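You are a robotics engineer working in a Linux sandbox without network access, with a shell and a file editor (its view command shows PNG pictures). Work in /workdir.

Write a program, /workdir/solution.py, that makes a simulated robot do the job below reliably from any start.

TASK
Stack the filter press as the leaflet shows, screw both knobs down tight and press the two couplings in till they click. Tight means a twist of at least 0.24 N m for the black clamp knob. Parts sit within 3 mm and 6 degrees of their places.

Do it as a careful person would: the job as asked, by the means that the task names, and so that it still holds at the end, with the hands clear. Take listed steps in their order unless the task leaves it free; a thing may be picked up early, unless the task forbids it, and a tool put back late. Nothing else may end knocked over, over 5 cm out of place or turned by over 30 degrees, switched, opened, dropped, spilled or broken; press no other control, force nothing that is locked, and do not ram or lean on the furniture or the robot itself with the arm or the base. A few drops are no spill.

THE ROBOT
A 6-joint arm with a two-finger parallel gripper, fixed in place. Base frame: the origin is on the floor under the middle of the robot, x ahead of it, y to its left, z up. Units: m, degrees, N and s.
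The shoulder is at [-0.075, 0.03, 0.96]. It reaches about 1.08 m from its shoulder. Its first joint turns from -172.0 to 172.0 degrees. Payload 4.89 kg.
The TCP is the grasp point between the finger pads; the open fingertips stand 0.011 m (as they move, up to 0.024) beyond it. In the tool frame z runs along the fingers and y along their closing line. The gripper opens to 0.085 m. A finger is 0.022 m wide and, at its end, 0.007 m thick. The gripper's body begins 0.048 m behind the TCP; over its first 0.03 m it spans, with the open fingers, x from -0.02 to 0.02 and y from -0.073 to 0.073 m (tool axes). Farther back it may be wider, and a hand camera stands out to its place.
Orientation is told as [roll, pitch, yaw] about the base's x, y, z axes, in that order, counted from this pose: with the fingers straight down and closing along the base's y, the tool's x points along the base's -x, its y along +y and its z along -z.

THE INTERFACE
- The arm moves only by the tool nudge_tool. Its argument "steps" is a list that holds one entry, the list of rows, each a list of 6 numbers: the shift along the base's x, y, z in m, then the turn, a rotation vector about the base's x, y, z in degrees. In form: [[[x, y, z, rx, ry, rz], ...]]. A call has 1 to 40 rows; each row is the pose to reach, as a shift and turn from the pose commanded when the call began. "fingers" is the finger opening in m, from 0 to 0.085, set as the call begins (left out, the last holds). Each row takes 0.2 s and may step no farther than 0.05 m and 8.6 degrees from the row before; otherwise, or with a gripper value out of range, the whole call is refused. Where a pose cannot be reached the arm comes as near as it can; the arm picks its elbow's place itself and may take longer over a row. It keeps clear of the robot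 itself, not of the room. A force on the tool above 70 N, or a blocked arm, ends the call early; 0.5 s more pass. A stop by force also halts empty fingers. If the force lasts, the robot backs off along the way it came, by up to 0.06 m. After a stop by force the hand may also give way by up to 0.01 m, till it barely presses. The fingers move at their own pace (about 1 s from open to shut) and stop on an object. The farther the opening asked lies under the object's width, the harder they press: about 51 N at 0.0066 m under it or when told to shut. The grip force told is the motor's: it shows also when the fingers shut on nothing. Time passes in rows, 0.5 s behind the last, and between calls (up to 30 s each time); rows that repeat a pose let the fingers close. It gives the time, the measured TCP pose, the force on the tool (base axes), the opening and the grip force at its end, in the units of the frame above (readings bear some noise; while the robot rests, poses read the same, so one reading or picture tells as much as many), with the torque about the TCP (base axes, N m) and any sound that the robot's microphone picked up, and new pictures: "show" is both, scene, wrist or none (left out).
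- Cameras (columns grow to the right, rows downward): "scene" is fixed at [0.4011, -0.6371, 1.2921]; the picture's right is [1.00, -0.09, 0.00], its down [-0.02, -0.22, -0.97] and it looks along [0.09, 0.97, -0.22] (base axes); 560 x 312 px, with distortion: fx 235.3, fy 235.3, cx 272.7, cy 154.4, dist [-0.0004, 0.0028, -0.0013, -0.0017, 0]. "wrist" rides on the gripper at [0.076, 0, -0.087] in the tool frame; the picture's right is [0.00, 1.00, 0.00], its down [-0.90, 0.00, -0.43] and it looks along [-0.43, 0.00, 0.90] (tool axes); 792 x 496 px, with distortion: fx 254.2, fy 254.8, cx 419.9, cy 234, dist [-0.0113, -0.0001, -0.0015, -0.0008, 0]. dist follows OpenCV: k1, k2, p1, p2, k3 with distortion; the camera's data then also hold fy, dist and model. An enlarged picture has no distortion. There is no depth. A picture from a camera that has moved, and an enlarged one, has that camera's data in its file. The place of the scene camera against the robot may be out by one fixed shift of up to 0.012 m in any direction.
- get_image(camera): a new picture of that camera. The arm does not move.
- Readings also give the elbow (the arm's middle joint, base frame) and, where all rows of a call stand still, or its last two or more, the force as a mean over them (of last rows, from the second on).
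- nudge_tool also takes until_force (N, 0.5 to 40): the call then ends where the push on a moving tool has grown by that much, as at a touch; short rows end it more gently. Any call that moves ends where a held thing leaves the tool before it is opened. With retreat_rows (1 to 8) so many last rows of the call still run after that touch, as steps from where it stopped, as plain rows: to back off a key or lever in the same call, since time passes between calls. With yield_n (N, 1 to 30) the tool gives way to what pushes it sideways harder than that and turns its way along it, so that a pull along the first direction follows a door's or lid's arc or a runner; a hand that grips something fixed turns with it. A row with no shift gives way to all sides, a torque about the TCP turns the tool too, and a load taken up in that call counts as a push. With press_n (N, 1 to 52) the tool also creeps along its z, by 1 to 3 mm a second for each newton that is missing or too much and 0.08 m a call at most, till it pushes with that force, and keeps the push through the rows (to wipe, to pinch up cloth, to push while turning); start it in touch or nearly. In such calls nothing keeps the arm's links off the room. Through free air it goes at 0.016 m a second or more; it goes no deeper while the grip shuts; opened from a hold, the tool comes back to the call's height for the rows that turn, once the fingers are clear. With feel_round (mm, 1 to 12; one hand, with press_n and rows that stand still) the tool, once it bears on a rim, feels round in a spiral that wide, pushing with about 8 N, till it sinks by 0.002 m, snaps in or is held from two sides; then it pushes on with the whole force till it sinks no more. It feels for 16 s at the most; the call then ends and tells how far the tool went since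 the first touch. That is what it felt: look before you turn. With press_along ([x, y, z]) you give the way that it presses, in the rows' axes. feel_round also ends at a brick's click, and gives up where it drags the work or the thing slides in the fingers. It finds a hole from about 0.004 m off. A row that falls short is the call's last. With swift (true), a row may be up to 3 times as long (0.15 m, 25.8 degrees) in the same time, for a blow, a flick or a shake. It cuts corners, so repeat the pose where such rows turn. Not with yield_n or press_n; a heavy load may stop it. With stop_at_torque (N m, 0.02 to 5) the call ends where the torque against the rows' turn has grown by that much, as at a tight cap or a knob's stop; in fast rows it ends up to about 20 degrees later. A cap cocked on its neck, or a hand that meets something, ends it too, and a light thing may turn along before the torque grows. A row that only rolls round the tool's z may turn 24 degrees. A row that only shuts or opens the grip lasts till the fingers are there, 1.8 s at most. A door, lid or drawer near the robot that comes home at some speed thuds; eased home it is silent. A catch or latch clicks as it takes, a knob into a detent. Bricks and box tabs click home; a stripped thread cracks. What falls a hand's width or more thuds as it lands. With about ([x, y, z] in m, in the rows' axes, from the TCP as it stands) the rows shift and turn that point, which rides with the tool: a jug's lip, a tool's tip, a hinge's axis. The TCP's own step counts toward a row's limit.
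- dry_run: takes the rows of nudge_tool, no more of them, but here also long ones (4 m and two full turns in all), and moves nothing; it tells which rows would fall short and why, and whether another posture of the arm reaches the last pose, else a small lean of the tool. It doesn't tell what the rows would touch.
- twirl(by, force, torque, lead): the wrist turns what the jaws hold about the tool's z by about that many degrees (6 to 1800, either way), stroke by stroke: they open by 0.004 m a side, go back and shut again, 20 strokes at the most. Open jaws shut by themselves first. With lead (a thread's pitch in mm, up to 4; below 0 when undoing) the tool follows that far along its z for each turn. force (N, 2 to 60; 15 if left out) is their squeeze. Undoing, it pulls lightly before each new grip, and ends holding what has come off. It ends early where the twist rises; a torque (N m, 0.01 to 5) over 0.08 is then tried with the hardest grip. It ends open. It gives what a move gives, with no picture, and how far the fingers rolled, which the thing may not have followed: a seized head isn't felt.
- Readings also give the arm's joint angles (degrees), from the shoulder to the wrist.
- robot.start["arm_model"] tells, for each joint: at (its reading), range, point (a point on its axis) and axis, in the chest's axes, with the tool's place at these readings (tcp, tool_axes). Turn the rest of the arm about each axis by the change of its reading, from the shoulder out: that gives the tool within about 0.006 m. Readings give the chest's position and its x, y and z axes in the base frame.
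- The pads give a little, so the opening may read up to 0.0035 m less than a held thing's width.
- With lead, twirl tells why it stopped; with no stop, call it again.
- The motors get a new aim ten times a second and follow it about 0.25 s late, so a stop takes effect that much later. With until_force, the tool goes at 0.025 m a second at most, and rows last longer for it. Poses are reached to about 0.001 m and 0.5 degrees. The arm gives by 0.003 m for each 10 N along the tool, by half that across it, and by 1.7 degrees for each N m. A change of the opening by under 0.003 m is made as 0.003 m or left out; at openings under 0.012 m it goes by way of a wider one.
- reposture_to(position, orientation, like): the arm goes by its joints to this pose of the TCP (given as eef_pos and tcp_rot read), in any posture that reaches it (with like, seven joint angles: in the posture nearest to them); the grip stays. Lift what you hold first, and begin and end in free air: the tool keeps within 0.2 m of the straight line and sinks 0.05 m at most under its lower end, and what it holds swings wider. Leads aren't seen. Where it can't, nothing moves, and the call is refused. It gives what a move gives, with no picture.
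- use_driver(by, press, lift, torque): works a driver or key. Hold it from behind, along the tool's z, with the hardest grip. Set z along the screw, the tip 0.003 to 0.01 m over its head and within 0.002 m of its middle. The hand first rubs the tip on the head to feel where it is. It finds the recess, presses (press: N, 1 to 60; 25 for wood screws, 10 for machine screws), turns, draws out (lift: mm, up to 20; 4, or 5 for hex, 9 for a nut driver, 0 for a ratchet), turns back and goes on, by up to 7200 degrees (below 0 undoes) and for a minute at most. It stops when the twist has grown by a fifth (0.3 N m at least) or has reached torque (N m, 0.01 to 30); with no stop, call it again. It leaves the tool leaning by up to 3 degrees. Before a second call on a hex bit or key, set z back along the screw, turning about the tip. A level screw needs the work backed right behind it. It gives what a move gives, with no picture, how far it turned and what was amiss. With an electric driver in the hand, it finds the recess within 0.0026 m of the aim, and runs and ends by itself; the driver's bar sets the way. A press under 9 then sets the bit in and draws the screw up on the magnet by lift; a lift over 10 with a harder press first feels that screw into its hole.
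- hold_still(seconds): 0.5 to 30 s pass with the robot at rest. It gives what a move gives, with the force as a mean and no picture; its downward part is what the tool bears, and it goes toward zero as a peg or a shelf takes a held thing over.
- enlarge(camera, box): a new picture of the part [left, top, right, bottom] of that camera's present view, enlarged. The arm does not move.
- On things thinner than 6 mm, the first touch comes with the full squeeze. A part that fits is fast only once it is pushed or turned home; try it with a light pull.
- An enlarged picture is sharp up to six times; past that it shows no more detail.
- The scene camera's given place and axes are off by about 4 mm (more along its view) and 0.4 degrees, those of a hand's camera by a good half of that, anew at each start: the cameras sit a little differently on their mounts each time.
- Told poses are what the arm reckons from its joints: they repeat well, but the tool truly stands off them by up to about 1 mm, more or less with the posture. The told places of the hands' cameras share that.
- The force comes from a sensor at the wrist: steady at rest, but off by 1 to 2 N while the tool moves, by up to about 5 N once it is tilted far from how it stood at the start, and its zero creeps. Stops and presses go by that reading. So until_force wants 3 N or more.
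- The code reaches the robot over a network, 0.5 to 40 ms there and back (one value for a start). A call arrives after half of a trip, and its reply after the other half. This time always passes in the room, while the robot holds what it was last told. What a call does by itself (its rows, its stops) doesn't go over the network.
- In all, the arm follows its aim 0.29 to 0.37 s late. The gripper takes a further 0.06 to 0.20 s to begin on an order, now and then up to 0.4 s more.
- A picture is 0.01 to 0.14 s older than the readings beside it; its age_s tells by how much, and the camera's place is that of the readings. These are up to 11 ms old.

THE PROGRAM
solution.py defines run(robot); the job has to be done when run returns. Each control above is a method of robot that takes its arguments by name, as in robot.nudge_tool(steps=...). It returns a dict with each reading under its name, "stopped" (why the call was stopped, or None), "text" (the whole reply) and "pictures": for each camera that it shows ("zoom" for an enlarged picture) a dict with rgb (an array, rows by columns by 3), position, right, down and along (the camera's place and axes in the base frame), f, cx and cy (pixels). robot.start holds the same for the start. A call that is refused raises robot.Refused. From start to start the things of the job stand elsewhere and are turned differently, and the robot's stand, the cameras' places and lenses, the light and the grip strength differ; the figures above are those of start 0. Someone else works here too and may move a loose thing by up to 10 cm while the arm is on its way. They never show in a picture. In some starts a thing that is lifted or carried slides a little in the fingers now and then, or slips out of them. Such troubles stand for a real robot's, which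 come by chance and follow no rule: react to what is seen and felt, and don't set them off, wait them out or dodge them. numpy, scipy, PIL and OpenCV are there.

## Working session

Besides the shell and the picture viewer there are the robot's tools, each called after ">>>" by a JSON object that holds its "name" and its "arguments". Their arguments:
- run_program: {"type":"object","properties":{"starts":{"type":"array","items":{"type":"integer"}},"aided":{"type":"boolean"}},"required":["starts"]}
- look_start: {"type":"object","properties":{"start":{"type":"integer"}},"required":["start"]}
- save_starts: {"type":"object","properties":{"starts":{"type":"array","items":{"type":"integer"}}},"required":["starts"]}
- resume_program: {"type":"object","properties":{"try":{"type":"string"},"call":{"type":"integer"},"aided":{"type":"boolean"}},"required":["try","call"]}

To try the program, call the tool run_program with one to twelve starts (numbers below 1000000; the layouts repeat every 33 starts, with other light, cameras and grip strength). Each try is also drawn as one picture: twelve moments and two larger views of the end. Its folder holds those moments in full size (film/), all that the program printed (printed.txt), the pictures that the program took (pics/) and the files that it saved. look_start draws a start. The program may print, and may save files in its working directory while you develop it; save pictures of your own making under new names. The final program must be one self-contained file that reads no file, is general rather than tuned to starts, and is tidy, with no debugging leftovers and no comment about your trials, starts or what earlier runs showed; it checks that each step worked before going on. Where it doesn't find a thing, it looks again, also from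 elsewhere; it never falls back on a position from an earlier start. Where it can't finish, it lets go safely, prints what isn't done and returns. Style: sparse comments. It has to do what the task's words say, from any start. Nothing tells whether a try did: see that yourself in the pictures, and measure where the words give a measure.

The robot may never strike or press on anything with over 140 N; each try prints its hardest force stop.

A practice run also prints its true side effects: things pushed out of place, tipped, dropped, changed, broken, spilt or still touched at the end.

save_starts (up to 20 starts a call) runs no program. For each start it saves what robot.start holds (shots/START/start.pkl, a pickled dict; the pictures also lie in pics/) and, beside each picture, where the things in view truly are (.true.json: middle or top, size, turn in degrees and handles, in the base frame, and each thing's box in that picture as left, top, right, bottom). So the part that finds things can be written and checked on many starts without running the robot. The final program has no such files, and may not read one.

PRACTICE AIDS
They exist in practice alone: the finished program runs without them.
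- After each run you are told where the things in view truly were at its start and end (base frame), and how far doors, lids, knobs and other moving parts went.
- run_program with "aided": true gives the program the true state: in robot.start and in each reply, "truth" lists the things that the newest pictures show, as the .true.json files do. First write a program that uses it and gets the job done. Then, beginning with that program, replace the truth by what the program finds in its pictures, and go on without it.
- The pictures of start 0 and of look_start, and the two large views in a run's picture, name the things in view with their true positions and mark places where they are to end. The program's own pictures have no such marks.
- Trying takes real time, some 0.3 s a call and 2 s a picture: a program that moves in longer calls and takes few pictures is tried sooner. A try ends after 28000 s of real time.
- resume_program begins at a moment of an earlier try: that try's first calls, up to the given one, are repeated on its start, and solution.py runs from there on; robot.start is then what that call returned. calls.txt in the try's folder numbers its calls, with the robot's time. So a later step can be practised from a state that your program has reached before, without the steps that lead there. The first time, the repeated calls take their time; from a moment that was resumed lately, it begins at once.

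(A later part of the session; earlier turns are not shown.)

```bash
cd /workdir; cat src/c_vision.py src/d_arm.py
```

```text
# ---------------------------------------------------------------- vision

def fingertip(opening):
    """How far the fingertips stand beyond the TCP."""
    return np.sqrt(0.0575 ** 2 - (opening / 2 - 0.0055) ** 2) - 0.033


class View:
    """A picture of the hand camera; mount is the camera's pose in tool axes."""

    def __init__(self, picture, tool, opening, mount):
        self.tool, self.opening = tool, opening
        self.focal = np.array([picture['f'], picture.get('fy', picture['f'])])
        self.centre = np.array([picture['cx'], picture['cy']]) - 0.5
        self.distortion = picture.get('dist', np.zeros(5))
        self.remount(mount)
        self.image = cv2.GaussianBlur(np.float32(picture['rgb']), (0, 0), 0.8)
        self.size = np.array(self.image.shape[1::-1])
        self.tone = self.bench_tone()

    def remount(self, mount):
        self.camera = self.tool @ mount
        self.eye = self.camera[:3, 3]

    def in_tool_axes(self):
        view = copy(self)
        view.tool = frame()
        view.remount(inv(self.tool) @ self.camera)
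        return view

    @staticmethod
    def tones(rgb):
        red, green, blue = np.moveaxis(np.log(rgb + 4), -1, 0)
        return np.stack([red - green, blue - green, green], -1)

    def bench_tone(self):
        """The bench top is the largest pale green area."""
        tones = self.tones(cv2.blur(self.image, (4, 4))[:self.size[1] * 6 // 10:4, ::4]).reshape(-1, 3)
        pale = tones[(np.abs(tones[:, :2] + 0.1) < 0.2).all(1) & (tones[:, 2] > 3.8)]
        if len(pale) < 100:
            return np.median(tones, 0)
        tone = np.median(pale[np.argsort(pale[:, 0] + pale[:, 1])[:len(pale) // 6]], 0)
        for _ in range(4):
            distance = norm(pale[:, :2] - tone[:2], axis=1)
            tone = np.median(pale[distance <= max(0.05, distance.min())], 0)
        return tone

    def project(self, points):
        local = (points - self.eye) @ self.camera[:3, :3]
        depth = np.maximum(local[..., 2], 0.01)
        x, y = np.clip(local[..., 0] / depth, -2, 2), np.clip(local[..., 1] / depth, -2, 2)
        k1, k2, p1, p2, k3 = self.distortion
        r2 = x * x + y * y
        k = 1 + r2 * (k1 + r2 * (k2 + r2 * k3))
        bent = [x * k + 2 * p1 * x * y + p2 * (r2 + 2 * x * x),
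                y * k + 2 * p2 * x * y + p1 * (r2 + 2 * y * y)]
        return np.stack(bent, -1) * self.focal + self.centre

    def sees(self, points, blockers=()):
        pixels = self.project(points)
        seen = ((pixels > 3) & (pixels < self.size - 4)).all(-1)
        seen &= (points - self.eye) @ self.camera[:3, 2] > 0.03
        back, tip = inv(self.tool), fingertip(self.opening)
        eye, local = apply(back, self.eye), apply(back, points)
        for x in (12 * MM, 0, -12 * MM):
            part = (eye[0] - x) / np.maximum(eye[0] - local[..., 0], 1e-6)
            y, z = (eye[i] + part * (local[..., i] - eye[i]) for i in (1, 2))
            beside = np.abs(y) - self.opening / 2
            finger = (beside > -1 * MM) & (beside < 16 * MM + 0.8 * (tip - z)) & (z < tip + 2 * MM)
            seen &= ~((part < 1) & (finger | (z < np.minimum(np.abs(y) / 2 - 44 * MM, -30 * MM))))
        for blocker in blockers:
            seen[seen] = ~blocker.hides(points[seen], self.eye)
        return seen

    def sample(self, pixels):
        count = pixels.size // 2
        grid = np.resize(np.float32(pixels), (count // 256 + 1, 256, 2))
        colours = cv2.remap(self.image, grid, None, cv2.INTER_LINEAR, None, cv2.BORDER_REPLICATE)
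        return colours.reshape(-1, 3)[:count].reshape(*pixels.shape[:-1], 3)

    def is_colour(self, colour, points, shaded=False):
        tones = self.tones(self.sample(self.project(points))) - self.tone
        low, high = COLOURS[colour]
        return ((tones > low) & (tones < high))[..., :2 if shaded else 3].all(-1)

    def edge_offsets(self, points, tangents, reach):
        """How far the nearest edge lies from each point, and the way in which that counts."""
        pixels = self.project(points)
        slopes = np.stack([self.project(points + axis) - pixels for axis in np.eye(3) * 1e-5], -1)
        along = np.einsum('nij,nj->ni', slopes, tangents)
        along /= norm(along, axis=1)[:, None] + 1e-12
        across = along[:, ::-1] * [1, -1]
        way = np.einsum('nij,ni->nj', slopes, across) / 1e-5
        scale = norm(way, axis=1) + 1e-9
        span = np.clip(reach * np.median(scale), 1.5, 30)
        steps = np.arange(-int(2 * span) - 3, int(2 * span) + 4) / 2
        line = pixels[:, None] + steps[:, None] * across[:, None]
        profile = sum(self.sample(line + k * along[:, None]) for k in (-1.2, 0, 1.2)) / 3
        slope = norm(profile[:, 2:] - profile[:, :-2], axis=2)
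        before, here, after, steps = slope[:, :-2], slope[:, 1:-1], slope[:, 2:], steps[2:-2]
        merit = np.sqrt(here) * np.exp(-(steps / span) ** 2)
        merit *= (here >= after) & (here > before) & (here > 4)
        best = np.arange(len(points)), merit.argmax(1)
        bend = np.minimum(before[best] - 2 * here[best] + after[best], -1e-6)
        offsets = steps[best[1]] + 0.25 * (before[best] - after[best]) / bend
        noise = np.hypot(0.15 * MM, 0.45 / scale)
        return np.where(merit[best] > 0, offsets / scale, 1.0), way / scale[:, None], noise


FLAT = np.array([20 * MM, 20 * MM, 0, 0, 0, 20 * DEG])
LEVEL = np.array([20 * MM, 20 * MM, 10 * MM, 0, 0, 20 * DEG])
FREE = np.array([5 * MM, 5 * MM, 5 * MM, 4 * DEG, 4 * DEG, 5 * DEG])
HELD = np.array([5 * MM, 1 * MM, 5 * MM, 1 * DEG, 8 * DEG, 1.5 * DEG])


def fit(thing, views, slack, reach=3 * MM, blockers=(), mount=None):
    """Moves the thing's edges onto those in the views; a given mount is adjusted with it."""
    pose, total = thing.pose, np.zeros(12)
    slack = np.r_[slack, np.repeat([6 * MM, 0.6 * DEG], 3) * (mount is not None)]
    free = slack > 0
    for reach in np.geomspace(reach, 0.8 * MM, 4 + 2 * int(reach > 5 * MM)):
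        rows, offsets, noises = [], [], []
        for view in views:
            points, tangents = thing.kind.solid.edges(apply(inv(pose), view.eye))
            points, tangents = apply(pose, points), tangents @ pose[:3, :3].T
            seen = view.sees(points, blockers)
            if seen.sum() < 0.25 * len(seen):
                continue
            points, axes = points[seen], view.camera[:3, :3]
            offset, way, noise = view.edge_offsets(points, tangents[seen], reach)
            rows.append(np.c_[way, np.cross(points - pose[:3, 3], way),
                              -way @ axes, -np.cross(points - view.eye, way) @ axes])
            offsets.append(offset)
            noises.append(noise)
        if not rows:
            return Thing(thing.kind, thing.pose)
        noise = np.concatenate(noises)
        rows, offset = np.vstack(rows)[:, free] / noise[:, None], np.concatenate(offsets) / noise
        prior, change = 9 / slack[free] ** 2, np.zeros(12)
        for i in range(7):
            width = np.maximum(1.5, reach * 0.7 ** i / noise)
            weighted = rows.T / (1 + ((offset - rows @ change[free]) / width) ** 2) ** 2
            change[free] = np.linalg.solve(weighted @ rows + np.diag(prior),
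                                           weighted @ offset - prior * total[free])
        total += change
        pose = nudged(pose, change[:3], change[3:6])
        if mount is not None:
            mount[:] = mount @ frame(change[6:9], change[9:])
            for view in views:
                view.remount(mount)
    return Thing(thing.kind, pose, np.mean(np.abs(offset - rows @ change[free]) < 1.8))


def coloured_right(thing, views, blockers=(), shaded=False):
    for colour, points in thing.kind.probes:
        points = apply(thing.pose, points)
        votes = np.concatenate([view.is_colour(colour, points, shaded)[view.sees(points, blockers)]
                                for view in views])
        if len(votes) < len(points) / 2 or votes.mean() < 0.55:
            return False
    return True


def level_grid(low, high, level, cell):
    x, y = np.meshgrid(np.arange(low[0], high[0], cell), np.arange(low[1], high[1], cell),
                       indexing='ij')
    return np.stack([x, y, np.full(x.shape, level)], -1)


def patches(view, kind, centre, half, level, blockers):
    """The areas near centre that have the kind's colour and are not too broad for it."""
    grid = level_grid(centre - half, centre + half, level, 3 * MM)
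    mask = np.uint8(view.is_colour(kind.probes[0][0], grid))
    broad = np.ones((int(2.2 * kind.width / (3 * MM)) | 1,) * 2)
    mask = cv2.morphologyEx(mask, cv2.MORPH_TOPHAT, broad, borderValue=0)
    mask = ndimage.binary_opening(mask, np.ones((2, 2)))
    mask &= norm(grid - view.eye, axis=-1) < 2.6 * (view.eye[2] - level)
    mask[mask] = view.sees(grid[mask], blockers)
    labels, _ = ndimage.label(mask, np.ones((3, 3)))
    areas = [grid[box][labels[box] == i + 1] for i, box in enumerate(ndimage.find_objects(labels))]
    return [area for area in areas if len(area) * (3 * MM) ** 2 > 0.1 * kind.width ** 2]


def edge_field(view, grid):
    """The direction of edges as a doubled angle, so that their sign does not count."""
    image = view.sample(view.project(grid))
    field = ((cv2.Sobel(image, -1, 0, 1) + 1j * cv2.Sobel(image, -1, 1, 0)) ** 2).sum(-1)
    field *= view.sees(grid) / (np.abs(field) + 60 ** 2)
    return cv2.GaussianBlur(np.float32(np.dstack([field.real, field.imag])), (0, 0), 0.8)


def search(view, kind, centre, half, floor, blockers=()):
    """Likely poses of a kind near centre: its outline is slid over the areas of its colour."""
    found = []
    for rest, level, span in kind.rests:
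        points, tangents = kind.solid.edges(apply(inv(rest), 3 * UP))
        points, tangents = apply(rest, points), tangents @ rest[:3, :3].T
        near = (np.abs(points[:, 2] - level - 4 * MM) < 5 * MM) & (np.abs(tangents[:, 2]) < 0.5)
        radius = norm(points[near, :2], axis=1).max()
        cell = np.clip(radius / 22, 1 * MM, 3.5 * MM)
        margin = int(radius / cell) + 2
        yaws = bearing(centre) + np.arange(-span / 2, span / 2, 2.4 * cell / radius)
        templates = np.zeros((len(yaws), 2 * margin + 1, 2 * margin + 1, 2), np.float32)
        for template, yaw in zip(templates, yaws):
            at = np.round(apply(frame(turn=yaw * UP), points[near])[:, :2] / cell).astype(int)
            twice = 2 * (bearing(tangents[near].T) + yaw)
            np.add.at(template, tuple(at.T + margin), -np.c_[np.cos(twice), np.sin(twice)] / len(at))
        for area in patches(view, kind, centre, half, floor + level, blockers):
            border = (margin + 6) * cell
            grid = level_grid(area.min(0) - border, area.max(0) + border, floor + level, cell)
            field = edge_field(view, grid)
            scores = [cv2.matchTemplate(field, template, cv2.TM_CCORR) for template in templates]
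            best, turn = np.max(scores, 0), np.argmax(scores, 0)
            peaks = (best == ndimage.maximum_filter(best, max(5, margin // 2))) & (best > 0.14)
            for i, j in np.argwhere(peaks):
                place = grid[i + margin, j + margin] - level * UP
                found.append(Thing(kind, frame(place, yaws[turn[i, j]] * UP) @ rest, best[i, j]))
    found.sort(key=lambda thing: -thing.quality)
    return list(islice((thing for thing in found if coloured_right(thing, [view], blockers)), 6))


def recognise(kind, count, views, centre, half, floor, blockers=(), lifts=(0, 13 * MM)):
    """Up to count things of a kind near centre, on the floor or lifted off it."""
    guesses = [(guess, view.eye) for view in views
               for guess in search(view, kind, centre, half, floor + np.mean(lifts), blockers)]
    tried, found, slack = [], [], LEVEL if len(views) > 1 else FLAT
    for guess, eye in sorted(guesses, key=lambda pair: -pair[0].quality):
        ray = guess.middle - eye
        for lift in lifts:
            start = Thing(kind, nudged(guess.pose, ray / ray[2] * (lift - np.mean(lifts))))
            if any(start.same_as(other, 3 * MM) for other in tried):
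                continue
            thing = fit(start, views, slack, 4 * MM + 2 * kind.solid.step, blockers)
            tried += [start, thing]
            play = 4 * MM + kind.solid.step
            resting = -play < thing.cloud[:, 2].min() - floor < max(lifts) + play
            if thing.quality > 0.55 and resting and coloured_right(thing, views, blockers):
                rivals = [old for old in found if norm(old.middle - thing.middle) < 0.9 * kind.width]
                if all(old.quality < thing.quality for old in rivals):
                    found = [old for old in found if old not in rivals] + [thing]
        if sum(thing.quality > 0.82 for thing in found) >= count:
            break
    return sorted(found, key=lambda thing: -thing.quality)[:count]


# ---------------------------------------------------------------- the arm

def box_skin(low, high, step):
    axes = [np.linspace(a, b, int(np.ceil(abs(b - a) / step)) + 1) for a, b in zip(low, high)]
    points = np.stack(np.meshgrid(*axes, indexing='ij'), -1).reshape(-1, 3)
    return points[((points == low) | (points == high)).any(1)]


@lru_cache(maxsize=None)
def hand_cloud(opening):
    """Points on the hand in tool axes; opening in whole mm."""
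    side, tip = opening / 2, fingertip(opening * MM) / MM
    half = np.r_[box_skin((-11, side, tip - 7), (11, side + 7.5, tip), 4),
                 box_skin((-11, side, tip - 40), (11, side + 14, tip - 7), 5),
                 box_skin((-20, side, -60), (20, side + 33, tip - 40), 7),
                 box_skin((-21, 0, -102), (21, 64 + opening / 7, -50), 7)]
    barrel = [spots(circle(41, corners=36), z) / MM for z in range(-210, -99, 10)]
    camera = box_skin((38, -18, -125), (103, 18, -78), 7)
    counterweight = box_skin((-57, -22, -122), (-28, 22, -81), 7)
    return np.vstack([half, half * [1, -1, 1], camera, counterweight, *barrel]) * MM


BOWL = np.vstack([spots(circle(50 * np.sin(a), corners=n), -50 * np.cos(a))
                  for a, n in ((0, 1), (0.45, 6), (0.9, 12), (1.45, 16))])


class Arm:
    LOW = np.array([-165, -11, 9, -60, 15, -172]) * DEG
    HIGH = np.array([165, 108, 158, 265, 165, 172]) * DEG

    def __init__(self, robot):
        model = robot.start['arm_model']
        point, axis = np.array(model['point']), np.array(model['axis'])
        self.robot, self.reply = robot, robot.start
        self.hub = np.array(robot.start['chest position']) + point[0]
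        self.upper = norm(np.cross(point[3] - point[1], axis[1]))
        self.fore = norm(np.cross(point[4] - point[3], axis[1]))
        self.side = (point[5] - point[0]) @ axis[1]
        self.wrist = abs((point[6] - point[5]) @ axis[5])
        self.hand = (model['tcp'] - point[5]) @ axis[6]
        self.aim = self.pose
        picture = robot.start['pictures']['wrist']
        axes = Rotation.from_matrix(np.c_[picture['right'], picture['down'], picture['along']])
        self.mount = inv(self.pose) @ frame(picture['position'], axes.as_rotvec())

    @property
    def pose(self):
        turn = Rotation.from_euler('xyz', self.reply['tcp_rot'], degrees=True).as_rotvec()
        return frame(self.reply['eef_pos'], turn) @ np.diag([-1.0, 1, -1, 1])

    @property
    def opening(self):
        return self.reply['opening']

    @property
    def force(self):
        return np.array(self.reply['ft_force'])

    def joints(self, pose):
        x, y, z, position = pose[:3].T
        w = position - self.hand * z - self.hub
        swing = bearing(w) - np.arcsin(min(1, self.side / norm(w[:2])))
        out, across = heading(swing), heading(swing + np.pi / 2)
        link = np.cross(z, across)
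        link /= norm(link) + 1e-12
        v = w - self.wrist * link
        bend = ((v @ out) ** 2 + v[2] ** 2 - self.upper ** 2 - self.fore ** 2)
        elbow = np.arccos(np.clip(bend / (2 * self.upper * self.fore), -1, 1))
        shoulder = np.arctan2(v @ out, v[2]) - np.arctan2(self.fore * np.sin(elbow),
                                                          self.upper + self.fore * np.cos(elbow))
        return np.array([swing, shoulder, elbow, shoulder + elbow + np.arctan2(link[2], link @ out),
                         np.arccos(z @ across), np.arctan2(link @ y, -link @ x)])

    def reaches(self, pose):
        joints = self.joints(pose)
        return (joints > self.LOW).all() and (joints < self.HIGH).all()

    def links(self, joints):
        """The tool's pose and points along the forearm and wrist."""
        out, across = heading(joints[0]), heading(joints[0] + np.pi / 2)
        pitches = np.cumsum([joints[1], joints[2], np.pi / 2 - joints[3]])
        upper, fore, link = (np.sin(a) * out + np.cos(a) * UP for a in pitches)
        z = np.cos(joints[4]) * across + np.sin(joints[4]) * np.cross(across, link)
        x = frame(turn=joints[5] * z)[:3, :3] @ -link
        first = self.hub + self.upper * upper + self.fore * fore
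        second = first + self.side * across
        third = second + self.wrist * link
        pose = np.eye(4)
        pose[:3] = np.c_[x, np.cross(z, x), z, third + self.hand * z]
        spans = [(first - 0.25 * fore, first, 14), (first - 0.02 * across, second, 9),
                 (second - 0.02 * link, third, 7), (third - 0.02 * z, third + 0.04 * z, 4)]
        return pose, np.vstack([np.linspace(*span) for span in spans])

    def body(self, pose, opening):
        bones = self.links(self.joints(pose))[1]
        return np.r_[apply(pose, hand_cloud(round(opening / MM))),
                     (bones[:, None] + BOWL).reshape(-1, 3)]

    def sweep(self, start, goal, step=0.04):
        """The poses passed when every joint turns evenly."""
        a, b = self.joints(start), self.joints(goal)
        count = int(norm(goal[:3, 3] - start[:3, 3]) / step + np.abs(b - a).max() / (12 * DEG)) + 1
        while True:
            poses = [self.links(q)[0] for q in np.linspace(a, b, count + 1)]
            worst = max(max(norm(q[:3, 3] - p[:3, 3]) / step, norm(turn_between(p, q)) / (7.5 * DEG))
                        for p, q in zip(poses, poses[1:]))
            if worst <= 1:
                return poses[1:]
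            count = int(count * worst) + 1

    def send(self, poses, **options):
        """Moves through the poses; tells whether a touch that was asked for ended the move."""
        poses = list(poses) + poses[-1:]
        while poses:
            turns = [turn_between(self.aim, pose) / DEG for pose in poses[:40]]
            count = next((i for i, turn in enumerate(turns) if norm(turn) > 160), len(turns))
            rows = [[*(pose[:3, 3] - self.aim[:3, 3]).tolist(), *turn.tolist()]
                    for pose, turn in zip(poses[:count], turns)]
            self.reply = self.robot.nudge_tool(steps=[rows], **options)
            self.aim, poses = poses[count - 1], poses[count:]
            stopped = self.reply['stopped']
            short = 'out of reach' in self.reply['text']
            if stopped or short or 'press_n' in options:
                self.aim = self.pose
            if stopped and 'as much as was asked' in stopped:
                return True
            if stopped or short:
                raise Trouble(stopped or 'a pose was out of reach')
        return False

    def follow(self, stations):
        poses = []
        for start, goal in zip([self.aim] + stations, stations):
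            if not np.allclose(start, goal):
                poses += self.sweep(start, goal) + [goal]
        self.send(poses or [self.aim])

    def line(self, goal, step=0.03, **options):
        shift, turn = goal[:3, 3] - self.aim[:3, 3], turn_between(self.aim, goal)
        count = int(max(norm(shift) / step, norm(turn) / (7.5 * DEG))) + 1
        parts = np.arange(1, count + 1) / count
        return self.send([nudged(self.aim, t * shift, t * turn) for t in parts], **options)

    def rise(self, height, step=0.03, **options):
        return self.line(nudged(self.aim, height * UP), step, **options)

    def steer(self, goal, step=0.03, **options):
        """Goes to goal, making up for how far the tool stands off its aim."""
        pose = self.pose
        aim = nudged(self.aim, goal[:3, 3] - pose[:3, 3], turn_between(pose, goal))
        return self.line(aim, step, **options)

    def fingers(self, opening):
        self.send([self.aim] * 3, fingers=float(opening))

    def look(self):
        picture = self.robot.get_image(camera='wrist')['pictures']['wrist']
        return View(picture, self.pose, self.opening, self.mount)

    def zoom(self, view, points):
        """An enlarged picture of these points, or the view itself if that gains little."""
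        pixels = np.clip(view.project(points), 0, view.size)
        scale = max(1 / 5.5, 1.15 * (np.ptp(pixels, axis=0) / view.size).max())
        if scale > 0.8:
            return view
        middle, size = (pixels.min(0) + pixels.max(0)) / 2, scale * view.size
        corner = np.clip(middle - size / 2, 0, view.size - size)
        box = np.round(np.r_[corner, corner + size]).astype(int).tolist()
        picture = self.robot.enlarge(camera='wrist', box=box)['pictures']['zoom']
        return View(picture, self.pose, self.opening, self.mount)
```

```bash
cd /workdir; cat src/e_plan.py
```

```text
# ---------------------------------------------------------------- room to move

class Ground:
    """A height map of all that stands on the bench and is not a known thing."""
    CELL = 2 * MM

    def __init__(self, views, things, centre, floor, hub):
        self.low, self.floor = centre[:2] - 0.7, floor
        coarse = level_grid(self.low + 2 * MM, self.low + 1.4, floor, 3 * self.CELL)
        heights = np.full(coarse.shape[:2], 0.45, np.float32)
        for height in np.arange(0, 0.16, 0.012):
            for view in views:
                open_ = heights > height
                points = coarse[open_] + height * UP
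                free = view.sees(points) & view.is_colour('bench', points)
                heights[open_] = np.where(free, height, heights[open_])
        heights = np.minimum(heights, np.maximum(0.02, 2 * norm((coarse - hub)[..., :2], axis=-1) - 0.9))
        self.heights = np.kron(cv2.medianBlur(np.float32(heights), 3), np.ones((3, 3), np.float32))
        for thing in things:
            cloud = thing.cloud
            margin = 14 * MM + min(cloud[:, 2].max() - floor, 20 * MM)
            near = np.zeros(self.heights.shape, np.uint8)
            self.fill(near, cloud, 1)
            near = cv2.dilate(near, self.disc(margin)) > 0
            under = max(0, cloud[:, 2].min() - floor - 15 * MM)
            self.heights[near] = np.minimum(self.heights[near], under)

    def cells(self, points):
        cells = np.round((points[..., :2] - self.low) / self.CELL).astype(int)
        return tuple(np.clip(cells, 0, len(self.heights) - 1).T)

    def disc(self, radius):
        return cv2.getStructuringElement(cv2.MORPH_ELLIPSE, (2 * round(radius / self.CELL) + 1,) * 2)

    def fill(self, image, points, value):
        corners = hull(16 * (points[:, 1::-1] - self.low[::-1]) / self.CELL)
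        cv2.fillConvexPoly(image, np.int32(np.round(corners)), value, shift=4)


class Room:
    """The ground with known things on it, widened by several margins."""
    MARGINS = (14 * MM, 8 * MM, 4 * MM, 2 * MM, 0.9 * MM)

    def __init__(self, ground, things):
        self.ground, self.heights = ground, ground.heights.copy()
        for thing in things:
            axis = thing.pose[:3, 2]
            for corners, bottom, top in thing.kind.solid.prisms:
                points = apply(thing.pose, np.r_[spots(corners / MM, bottom / MM),
                                                 spots(corners / MM, top / MM)])
                inside = np.zeros(self.heights.shape, np.uint8)
                ground.fill(inside, points, 1)
                cells = np.nonzero(inside)
                height = np.full(len(cells[0]), points[:, 2].max())
                if axis[2] > 0.2:
                    offsets = np.c_[cells] * ground.CELL + ground.low - points[-1, :2]
                    height = np.minimum(height, points[-1, 2] - offsets @ axis[:2] / axis[2])
                self.heights[cells] = np.maximum(self.heights[cells], height - ground.floor)
        self.layers = [ground.floor - 3 * MM
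                       + cv2.dilate(self.heights + (self.heights > 0) * np.float32(3 * MM + margin / 2),
                                    ground.disc(margin)) for margin in self.MARGINS]

    def clearance(self, points):
        cells = self.ground.cells(points)
        return next((margin for margin, layer in zip(self.MARGINS, self.layers)
                     if (points[:, 2] > layer[cells]).all()), 0.0)

    def open_places(self, radius):
        free = cv2.distanceTransform(np.uint8(self.heights < 3 * MM), cv2.DIST_L2, 5)
        cells = np.argwhere(free[::12, ::12] * self.ground.CELL > radius) * 12
        return np.c_[cells * self.ground.CELL + self.ground.low, np.full(len(cells), self.ground.floor)]


def lifted(arm, pose, level):
    """The way from a pose up to a level: straight up as far as that goes, then drawing in."""
    way = [pose]
    while way[0][2, 3] < level - 1 * MM:
        higher = nudged(way[0], min(0.02, level - way[0][2, 3]) * UP)
        if not arm.reaches(higher):
            break
        way[0] = higher
    outward = heading(bearing(pose[:3, 3] - arm.hub))
    outward *= np.sign(0.7 - norm((pose[:3, 3] - arm.hub)[:2]))
    for shift in np.arange(0.02, 0.2, 0.02) if way[0][2, 3] < level - 1 * MM else ():
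        drawn_in = nudged(pose, (level - pose[2, 3]) * UP + shift * outward)
        if arm.reaches(drawn_in):
            return way + [drawn_in]
    return way


def plan_route(arm, room, start, goal, opening, load):
    """The lowest clear way across, from straight above start to straight above goal."""
    def clearance(pose):
        return room.clearance(np.r_[arm.body(pose, opening), apply(pose, load)])

    def clear(stations, margin):
        return all(clearance(pose) >= margin for a, b in zip(stations, stations[1:])
                   for pose in arm.sweep(a, b, 0.008))

    lowest = max(start[2, 3], goal[2, 3])
    levels = np.r_[lowest, np.arange(lowest + 0.03, room.ground.floor + 0.42, 0.03)]
    for margin, level in product(Room.MARGINS, levels):
        up, down = lifted(arm, start, level), lifted(arm, goal, level)[::-1]
        if (clear([up[-1], down[0]], margin) and clear(up, min(margin, clearance(start)))
                and clear(down, min(margin, clearance(goal)))):
            return up + down + [goal]
    raise Trouble('there is no clear way for the arm')


# ---------------------------------------------------------------- grasps

@dataclass
class Grasp:
    pose: np.ndarray
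    width: float
    opening: float
    direct: bool     # the part can go into the press as it is then held
    cost: float


def holds(thing, lift):
    """Ways to take a thing: point, azimuth, width, height over its underside, direct lean, cost."""
    kind, middle = thing.kind, thing.middle
    if abs(thing.pose[2, 2]) < 0.5:
        axis = bearing(thing.pose[:3, 2])
        body = apply(thing.pose, 0.54 * kind.height * UP)
        yield body, axis + np.pi, kind.width, 1.5 * MM, 45 * DEG, 0
        yield middle, axis, kind.width, 1.5 * MM, None, 0
        for side in (-90 * DEG, 90 * DEG):
            yield middle, axis + side, kind.height, 1.5 * MM, None, 4
    elif kind.form == 'plate':
        depth = max(1.5 * MM - lift, -9 * MM)
        for axis in bearing(thing.pose[:3, 0]) + np.array([0, np.pi]):
            yield middle, axis, kind.width, depth, 0.0, 0
            for side in (-1, 1):
                across = axis + side * 31.2 * DEG
                for shift in (0, -8 * MM, 8 * MM):
                    point = middle + shift * heading(across)
                    yield point, across, 68.6 * MM, depth, None, 2.5 + 100 * abs(shift)
                if kind is YELLOW:
                    end = middle + 38 * MM * heading(axis)
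                    yield end, axis + side * 90 * DEG, 36 * MM, depth, None, 5
    else:
        for i in range(24):
            on_a_point = kind is KNOB and i % 2 == 0
            azimuth = bearing(thing.pose[:3, 0]) + i * 15 * DEG
            yield middle, azimuth, kind.width, 8 * MM, 0.0, 4 * on_a_point


def plan_grasp(arm, room, thing, direct_only=False):
    """The best grasp that the arm reaches without touching anything else, or None."""
    underside, options = thing.cloud[:, 2].min(), []
    for point, azimuth, width, height, direct_lean, cost in holds(thing, underside - room.ground.floor):
        tip = fingertip(width)
        for lean in np.arange(-30, 56, 3.75) * DEG:
            direct = direct_lean is not None and abs(lean - direct_lean) < DEG
            back = tip - 11 * MM * min(1, abs(np.tan(lean)))
            position = point - back * np.sin(lean) * heading(azimuth)
            position[2] = underside + height + tip * np.cos(lean) + 11 * MM * abs(np.sin(lean))
            pose = tool_pose(position, azimuth, lean)
            if (direct or not direct_only) and arm.reaches(pose) and arm.reaches(nudged(pose, 0.05 * UP)):
                _, _, elbow, _, _, roll = arm.joints(pose)
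                strain = abs(lean) / (15 * DEG) + abs(roll) / 8 + max(0, 25 * DEG - elbow) * 5
                for gap, squeeze in ((16 * MM, 0), (8 * MM, 2)):
                    options.append(Grasp(pose, width, min(width + gap, 0.085), direct,
                                         cost + squeeze + strain + 12 * (not direct)))
    best = None
    for grasp in sorted(options, key=lambda grasp: grasp.cost):
        if best and best.cost <= grasp.cost:
            break
        clearance = room.clearance(arm.body(grasp.pose, grasp.opening))
        if clearance:
            grasp.cost += 0.03 / clearance - 2
            if best is None or grasp.cost < best.cost:
                best = grasp
    return best


def plan_rest(arm, room, kind, grip, opening, near):
    """Where to set a held part down so that it can be taken again directly."""
    rest = kind.rests[0][0]
    options = []
    for place in room.open_places(norm(apply(rest, kind.solid.cloud)[:, :2], axis=1).max() + 0.035):
        radius = norm((place - arm.hub)[:2])
        if 0.48 < radius < 0.86:
            options.append((norm(place - near[:3, 3]) + 2 * max(0, radius - 0.78), *place))
    for _, *place in sorted(options)[:120]:
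        poses = [frame(place, yaw * UP) @ rest for yaw in np.arange(0, 360, 20) * DEG]
        for pose in sorted(poses, key=lambda pose: norm(turn_between(near, pose @ inv(grip)))):
            tool = pose @ inv(grip)
            if (arm.reaches(tool) and arm.reaches(nudged(tool, 0.05 * UP))
                    and abs(arm.joints(tool)[5]) < 165 * DEG
                    and room.clearance(arm.body(nudged(tool, 2 * MM * UP), opening)) >= 14 * MM):
                again = plan_grasp(arm, room, Thing(kind, pose), direct_only=True)
                if again and again.cost < 4:
                    return pose
    raise Trouble(f'there is no free place for the {kind.name}')
```

```bash
cd /workdir; cat src/f_job.py
```

```text
# ---------------------------------------------------------------- the job

WIDE_OPEN = 0.085
HOVER = 0.05
HAND_OVER_RODS = 0.074    # the lowest TCP height at which the hand clears the rods
TIGHTENING = 0.42    # N m, with a reserve over the 0.24 asked for
PITCH = 1.25         # mm


class Job:
    def __init__(self, robot):
        self.robot, self.arm = robot, Arm(robot)
        self.floor = 0.74    # a first guess at the bench's height; calibrate() measures it
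        self.press = self.ground = None
        self.leaflets, self.loose = [], []
        self.held = None     # the part in the fingers, in tool axes
        self.step = 0

    # ------------------------------------------------------------ what is where

    def seat(self, step):
        return Thing(RECIPE[step], self.press.pose @ seat_in_press(step))

    def assembly(self, steps=None):
        return [self.press] + [self.seat(i) for i in range(self.step if steps is None else steps)]

    def room(self, without=None):
        loose = [thing for thing in self.loose if thing is not without]
        return Room(self.ground, self.assembly() + self.leaflets + loose)

    def outlook(self, azimuth, radius, height, lean):
        position = self.arm.hub * [1, 1, 0] + radius * heading(azimuth) + (self.floor + height) * UP
        return tool_pose(position, azimuth + np.pi, lean)

    def look_from(self, pose):
        self.arm.follow(lifted(self.arm, self.arm.aim, pose[2, 3]) + [pose])
        if not self.held and self.arm.opening < 0.08:
            self.arm.fingers(WIDE_OPEN)
        return self.arm.look()

    def find_press(self):
        for azimuth, lean in np.array([(10, -8), (25, 0), (-10, 0), (-35, -8), (45, -8)]) * DEG:
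            view = self.look_from(self.outlook(azimuth, 0.5, 0.53, lean))
            centre = self.arm.hub + 0.75 * heading(azimuth)
            for press in recognise(PRESS, 1, [view], centre, 0.65, self.floor, lifts=(0,)):
                self.press = press
                return view
        raise Trouble('the press is not in sight')

    def calibrate(self):
        """Looks at one plate from all round to learn how the camera sits and how high the bench is."""
        arm, view = self.arm, self.find_press()
        plates = [plate for kind in (BLUE, YELLOW)
                  for plate in recognise(kind, 3, [view], self.press.middle, 0.5, self.floor, lifts=(0,))
                  if norm(plate.middle - self.press.middle) > 0.15]
        if not plates:
            raise Trouble('no plate is in sight')
        plate = min(plates, key=lambda plate: abs(norm(plate.middle - arm.hub) - 0.68))
        towards, views, mount = bearing(arm.hub - plate.middle), [], arm.mount.copy()
        for turn, lean, distance in ((0, 0, 0.2), (45, 0, 0.09), (135, 0, 0.09), (135, 0, 0.2),
                                     (90, -25, 0.17), (0, -30, 0.15), (0, 20, 0.15), (-90, -25, 0.17),
                                     (-135, 0, 0.2), (-135, 0, 0.09), (-45, 0, 0.09)):
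            pose = tool_pose(plate.middle, towards + turn * DEG, lean * DEG) @ frame((-0.025, 0, -distance))
            if arm.reaches(pose):
                views.append(arm.zoom(self.look_from(pose), plate.cloud))
                views[-1].remount(mount)
                plate = fit(plate, views, LEVEL, 10 * MM, mount=mount if len(views) > 1 else None)
        if plate.quality < 0.75 or len(views) < 7:
            raise Trouble('the views of the plate do not agree')
        arm.mount, self.floor = mount, plate.pose[2, 3]

    def survey(self):
        azimuth = bearing(self.press.middle - self.arm.hub)
        views = [self.look_from(self.outlook(azimuth + turn * DEG, radius, 0.36, lean * DEG))
                 for turn, radius, lean in ((-24, 0.52, 8), (0, 0.52, 8), (27, 0.52, 8),
                                            (25, 0.76, -8), (0, 0.76, -8), (-22, 0.76, -8))]
        found = recognise(PRESS, 1, views, self.press.middle, 0.25, self.floor, lifts=(0,))
        if not found:
            self.find_press()
            raise Trouble('the press is not where it was')
        self.press = found[0]
        self.press.pose[2, 3] = self.floor
        assembly, behind = self.assembly(), apply(self.press.pose, (0.2, 0, 0))
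        self.leaflets = recognise(LEAFLET, 1, views, behind, 0.3, self.floor, assembly, lifts=(0,))
        standing, left = assembly + self.leaflets, RECIPE[self.step:]
        self.loose = [thing for kind in dict.fromkeys(left) for thing in
                      recognise(kind, left.count(kind), views, self.press.middle, 0.55, self.floor, standing)]
        for thing in self.loose:
            lift = thing.cloud[:, 2].min() - self.floor
            thing.pose[2, 3] -= lift * (lift < 6 * MM)
        self.ground = Ground(views, standing + self.loose, self.press.middle, self.floor, self.arm.hub)

    def measure(self, thing, view, slack, blockers, reach=3 * MM):
        """Fits a thing in an enlarged picture; None if it is not about where it was thought to be."""
        zoom = self.arm.zoom(view, thing.cloud)
        thing = fit(thing, [zoom], slack, reach, blockers)
        if thing.quality > 0.55 and coloured_right(thing, [view], blockers, shaded=True):
            return thing
        return None

    def blockers(self, view):
        return self.assembly()[1:] + ([self.held.carried(view.tool)] if self.held else [])

    def measure_press(self, view):
        press = self.measure(self.press, view, FLAT, self.blockers(view), 5 * MM)
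        if not press:
            raise Trouble('the press is not where it was')
        self.press = press

    def measure_held(self):
        view = self.arm.look()
        zoom = self.arm.zoom(view, self.held.carried(view.tool).cloud).in_tool_axes()
        slack = HELD * [self.held.kind is not SLEEVE, 1, 1, 1, 1, 1]
        held = max((fit(self.held, [zoom], slack, reach) for reach in (2 * MM, 7 * MM)),
                   key=lambda thing: thing.quality)
        if held.quality < 0.5:
            raise Trouble(f'the {held.kind.name} is not in the fingers as it should be')
        self.held = held
        return view

    # ------------------------------------------------------------ taking and putting down

    def travel(self, goal):
        load = self.held.cloud if self.held else np.zeros((0, 3))
        self.arm.follow(plan_route(self.arm, self.room(), self.arm.aim, goal, self.arm.opening, load))

    def carry(self, goal):
        """Carries the held part low over the bench to a free place near goal, then up and over."""
        arm, room = self.arm, self.room()
        places = room.open_places(0.07)
        ways = 2 * norm(places - goal[:3, 3], axis=1) + norm(places - arm.aim[:3, 3], axis=1)
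        for place in places[np.argsort(ways)[:30]]:
            low = nudged(goal, place + 0.04 * UP - self.held.carried(goal).pose[:3, 3])
            if arm.reaches(low) and room.clearance(arm.body(low, arm.opening)) >= 14 * MM:
                self.travel(low)
                break
        self.travel(goal)

    def lower(self, goal, force=6):
        """Goes down to goal, feeling its way; tells by how much a touch stopped it short."""
        touched = self.arm.steer(goal, 5 * MM, until_force=force)
        return self.arm.pose[2, 3] - goal[2, 3] if touched else 0.0

    def choose(self, kind):
        options = [(plan_grasp(self.arm, self.room(thing), thing), thing)
                   for thing in self.loose if thing.kind is kind]
        if not any(grasp for grasp, _ in options):
            raise Trouble(f'no {kind.name} is in sight and within reach')
        return min((option for option in options if option[0]), key=lambda option: option[0].cost)[1]

    def pick_up(self, thing):
        """Takes a loose part; tells whether it can go into the press as it is now held."""
        arm, kind = self.arm, thing.kind
        grasp = plan_grasp(arm, self.room(thing), thing)
        arm.fingers(min(grasp.width + 30 * MM, WIDE_OPEN))
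        self.travel(nudged(grasp.pose, HOVER * UP))
        slack = LEVEL if kind.form == 'plate' else FLAT
        seen = self.measure(thing, arm.look(), slack, self.assembly(), 5 * MM)
        if not seen:
            raise Trouble(f'the {kind.name} is not where it was')
        pose = seen.pose @ inv(thing.pose) @ grasp.pose
        arm.steer(nudged(pose, 0.035 * UP), fingers=grasp.opening)
        arm.steer(nudged(pose, 0.03 * UP))
        short = self.lower(pose)
        if short > (7 * MM if kind in PADS else 3 * MM):
            raise Trouble(f'something is in the way of the {kind.name}')
        if short:
            arm.rise(1 * MM)
        arm.fingers(grasp.width - (3 * MM if kind in PADS else 5 * MM))
        if abs(arm.opening - grasp.width) > 4.5 * MM or arm.reply['grasp_force'] < 5:
            raise Trouble(f'the fingers missed the {kind.name}')
        self.loose.remove(thing)
        self.held = seen.carried(inv(arm.pose))
        arm.rise(HOVER, 10 * MM)
        self.measure_held()
        return grasp.direct

    def release(self):
        self.arm.fingers(min(self.arm.opening + 14 * MM, WIDE_OPEN))
        self.held = None

    def put_down(self):
        """Sets the held part on a free place from which it can be taken well."""
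        arm, kind = self.arm, self.held.kind
        place = plan_rest(arm, self.room(), kind, self.held.pose, arm.opening, arm.aim)
        self.travel(nudged(place @ inv(self.held.pose), 0.03 * UP))
        self.measure_held()
        if self.lower(nudged(place @ inv(self.held.pose), -1 * MM * UP), force=4) > 5 * MM:
            raise Trouble(f'something is in the way of the {kind.name}')
        self.release()
        arm.rise(HOVER)
        self.loose.append(Thing(kind, place))

    def clear_around_press(self):
        """Moves those parts away that the finished stack would fence in."""
        for thing in [thing for thing in self.loose if norm(thing.middle - self.press.middle) < 0.2]:
            later = Room(self.ground, self.assembly(RECIPE.index(thing.kind)) + self.leaflets)
            now, then = (plan_grasp(self.arm, room, thing) for room in (self.room(thing), later))
            if now and (not then or then.cost > now.cost + 5):
                self.pick_up(thing)
                self.put_down()

    # ------------------------------------------------------------ fitting

    def over_press(self, azimuth, shift=(0, 0, 0)):
        position = apply(self.press.pose, (ROD_TOP * MM + HOVER) * UP + shift)
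        return tool_pose(position, azimuth) @ frame((-0.04, 0, 0))

    def aligned(self, seat, height):
        """The tool's pose that holds the part this high over its seat."""
        def turned(yaw):
            return nudged(seat.pose, height * UP, yaw * UP) @ inv(self.held.pose)

        if seat.kind.form == 'plate':
            return min(turned(0), turned(np.pi), key=lambda pose: abs(self.arm.joints(pose)[5] - 0.3))
        return turned(bearing(-self.press.pose[:, 0]) - bearing(turned(0)[:, 0]))

    def find_seat(self):
        """The held part's seat, measured anew."""
        kind = self.held.kind
        azimuth = bearing(self.aligned(self.seat(self.step), 0)[:, 0])
        self.travel(self.over_press(azimuth, (-0.07 * (kind.form == 'plate'), 0, 0)))
        self.measure_press(self.arm.look())
        return self.seat(self.step)

    def insert(self):
        """Leads the held part onto its rods or into its socket, as far as it goes freely."""
        arm, kind, seat = self.arm, self.held.kind, self.seat(self.step)
        binds = kind.form in ('knob', 'coupling')
        mouth = STEM * MM if kind.form == 'coupling' else self.floor + ROD_TOP * MM - seat.pose[2, 3]
        self.carry(self.aligned(seat, mouth + 20 * MM))
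        for attempt in range(4):
            view = self.measure_held()
            press = fit(self.press, [view], FLAT, 5 * MM, self.blockers(view))
            if press.quality > 0.5 and press.same_as(self.press, 1.5 * MM) or attempt:
                for gap in (8 * MM, 4 * MM):
                    arm.steer(self.aligned(seat, mouth + gap), 5 * MM)
                end = mouth - 7 * MM if binds else 2 * MM
                if kind.form == 'plate':
                    lowest = max(self.floor + HAND_OVER_RODS, seat.pose[2, 3] + fingertip(kind.width) + 2 * MM)
                    end = max(end, lowest - self.aligned(seat, 0)[2, 3])
                depth = mouth - end - self.lower(self.aligned(seat, end))
                if depth > (1.7 * MM if binds else 8 * MM):
                    return
            seat = self.find_seat()
            self.travel(self.aligned(seat, mouth + 20 * MM))
        raise Trouble(f'the {kind.name} does not go into its place')

    def tighten(self):
        """Turns the knob between the fingers until it takes the tightening twist."""
        for _ in range(6):
            self.arm.reply = self.robot.twirl(by=1080, force=15, torque=TIGHTENING, lead=PITCH)
            self.arm.aim = self.arm.pose
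            if 'rose to the torque asked for' in self.arm.reply['text']:
                return
        raise Trouble('the knob does not get tight')

    def click_in(self):
        """Presses the standing coupling home with the shut fingers."""
        arm, seat = self.arm, self.seat(self.step)
        standing = self.measure(seat.carried(frame(9 * MM * UP)), arm.look(), LEVEL, self.assembly())
        if not standing:
            raise Trouble(f'the {seat.kind.name} does not stand in its socket')
        top = apply(standing.pose, (seat.kind.height + fingertip(0)) * UP)
        pose = tool_pose(top, bearing(-self.press.pose[:, 0 if seat.kind is GREEN else 1]))
        self.travel(nudged(pose, HOVER * UP))
        arm.fingers(0)
        arm.steer(nudged(pose, 8 * MM * UP))
        self.lower(nudged(pose, -14 * MM * UP))
        unloaded, clicked = arm.force[2] - 6, False
        while not clicked and arm.force[2] - unloaded < 56 and arm.aim[2, 3] > pose[2, 3] - 0.035:
            arm.rise(-2 * MM, 1 * MM)
            clicked = 'snap' in arm.reply['text'] or 'click' in arm.reply['text']
        arm.line(nudged(pose, HOVER * UP), 10 * MM)
        if not clicked:
            raise Trouble(f'the {seat.kind.name} did not click')

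    def is_seated(self):
        seat = self.seat(self.step)
        azimuth = bearing(self.arm.aim[:, 0] if seat.kind.form == 'plate' else -self.press.pose[:, 0])
        self.travel(self.over_press(azimuth))
        self.arm.fingers(WIDE_OPEN)
        view = self.arm.look()
        self.measure_press(view)
        seat = self.seat(self.step)
        seen = self.measure(seat, view, LEVEL, self.assembly())
        return bool(seen) and norm(seen.middle - seat.middle) < 2.8 * MM

    def fetch(self, kind):
        thing = self.choose(kind)
        for _ in range(3):
            if self.pick_up(thing):
                return
            self.put_down()
            thing = self.loose[-1]
        raise Trouble(f'the {kind.name} cannot be taken well')

    def fit_next(self):
        arm, kind = self.arm, RECIPE[self.step]
        if not self.held:
            self.fetch(kind)
        self.insert()
        if kind is KNOB:
            self.held = None
            self.tighten()
        else:
            self.release()
        if kind.form == 'coupling':
            arm.line(arm.aim @ frame((0, 0, -0.04)), 10 * MM)
            arm.fingers(0.05)
            self.click_in()
        if not self.is_seated():
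            raise Trouble(f'the {kind.name} is not seated')
        self.step += 1

    def recover(self):
        """Gets the hand clear and empty, and takes stock again."""
        arm = self.arm
        arm.send([arm.aim] * 4)
        if arm.reply['grasp_force'] < 5:
            self.held = None
        if not self.held:
            arm.fingers(min(arm.opening + 10 * MM, WIDE_OPEN))
        arm.rise(0.03, 10 * MM)
        self.survey()
        if self.held:
            self.put_down()
        elif self.is_seated():
            self.step += 1

    def work(self):
        self.calibrate()
        self.survey()
        self.clear_around_press()
        self.assemble()

    def assemble(self):
        troubles = 0
        while self.step < len(RECIPE):
            try:
                self.fit_next()
            except Trouble as trouble:
                print('Trying again:', trouble)
                troubles += 1
                if troubles > 3:
                    raise
                self.recover()


def run(robot):
    job = Job(robot)
    try:
        job.work()
    except Trouble as trouble:
        print('Not done:', trouble)
```

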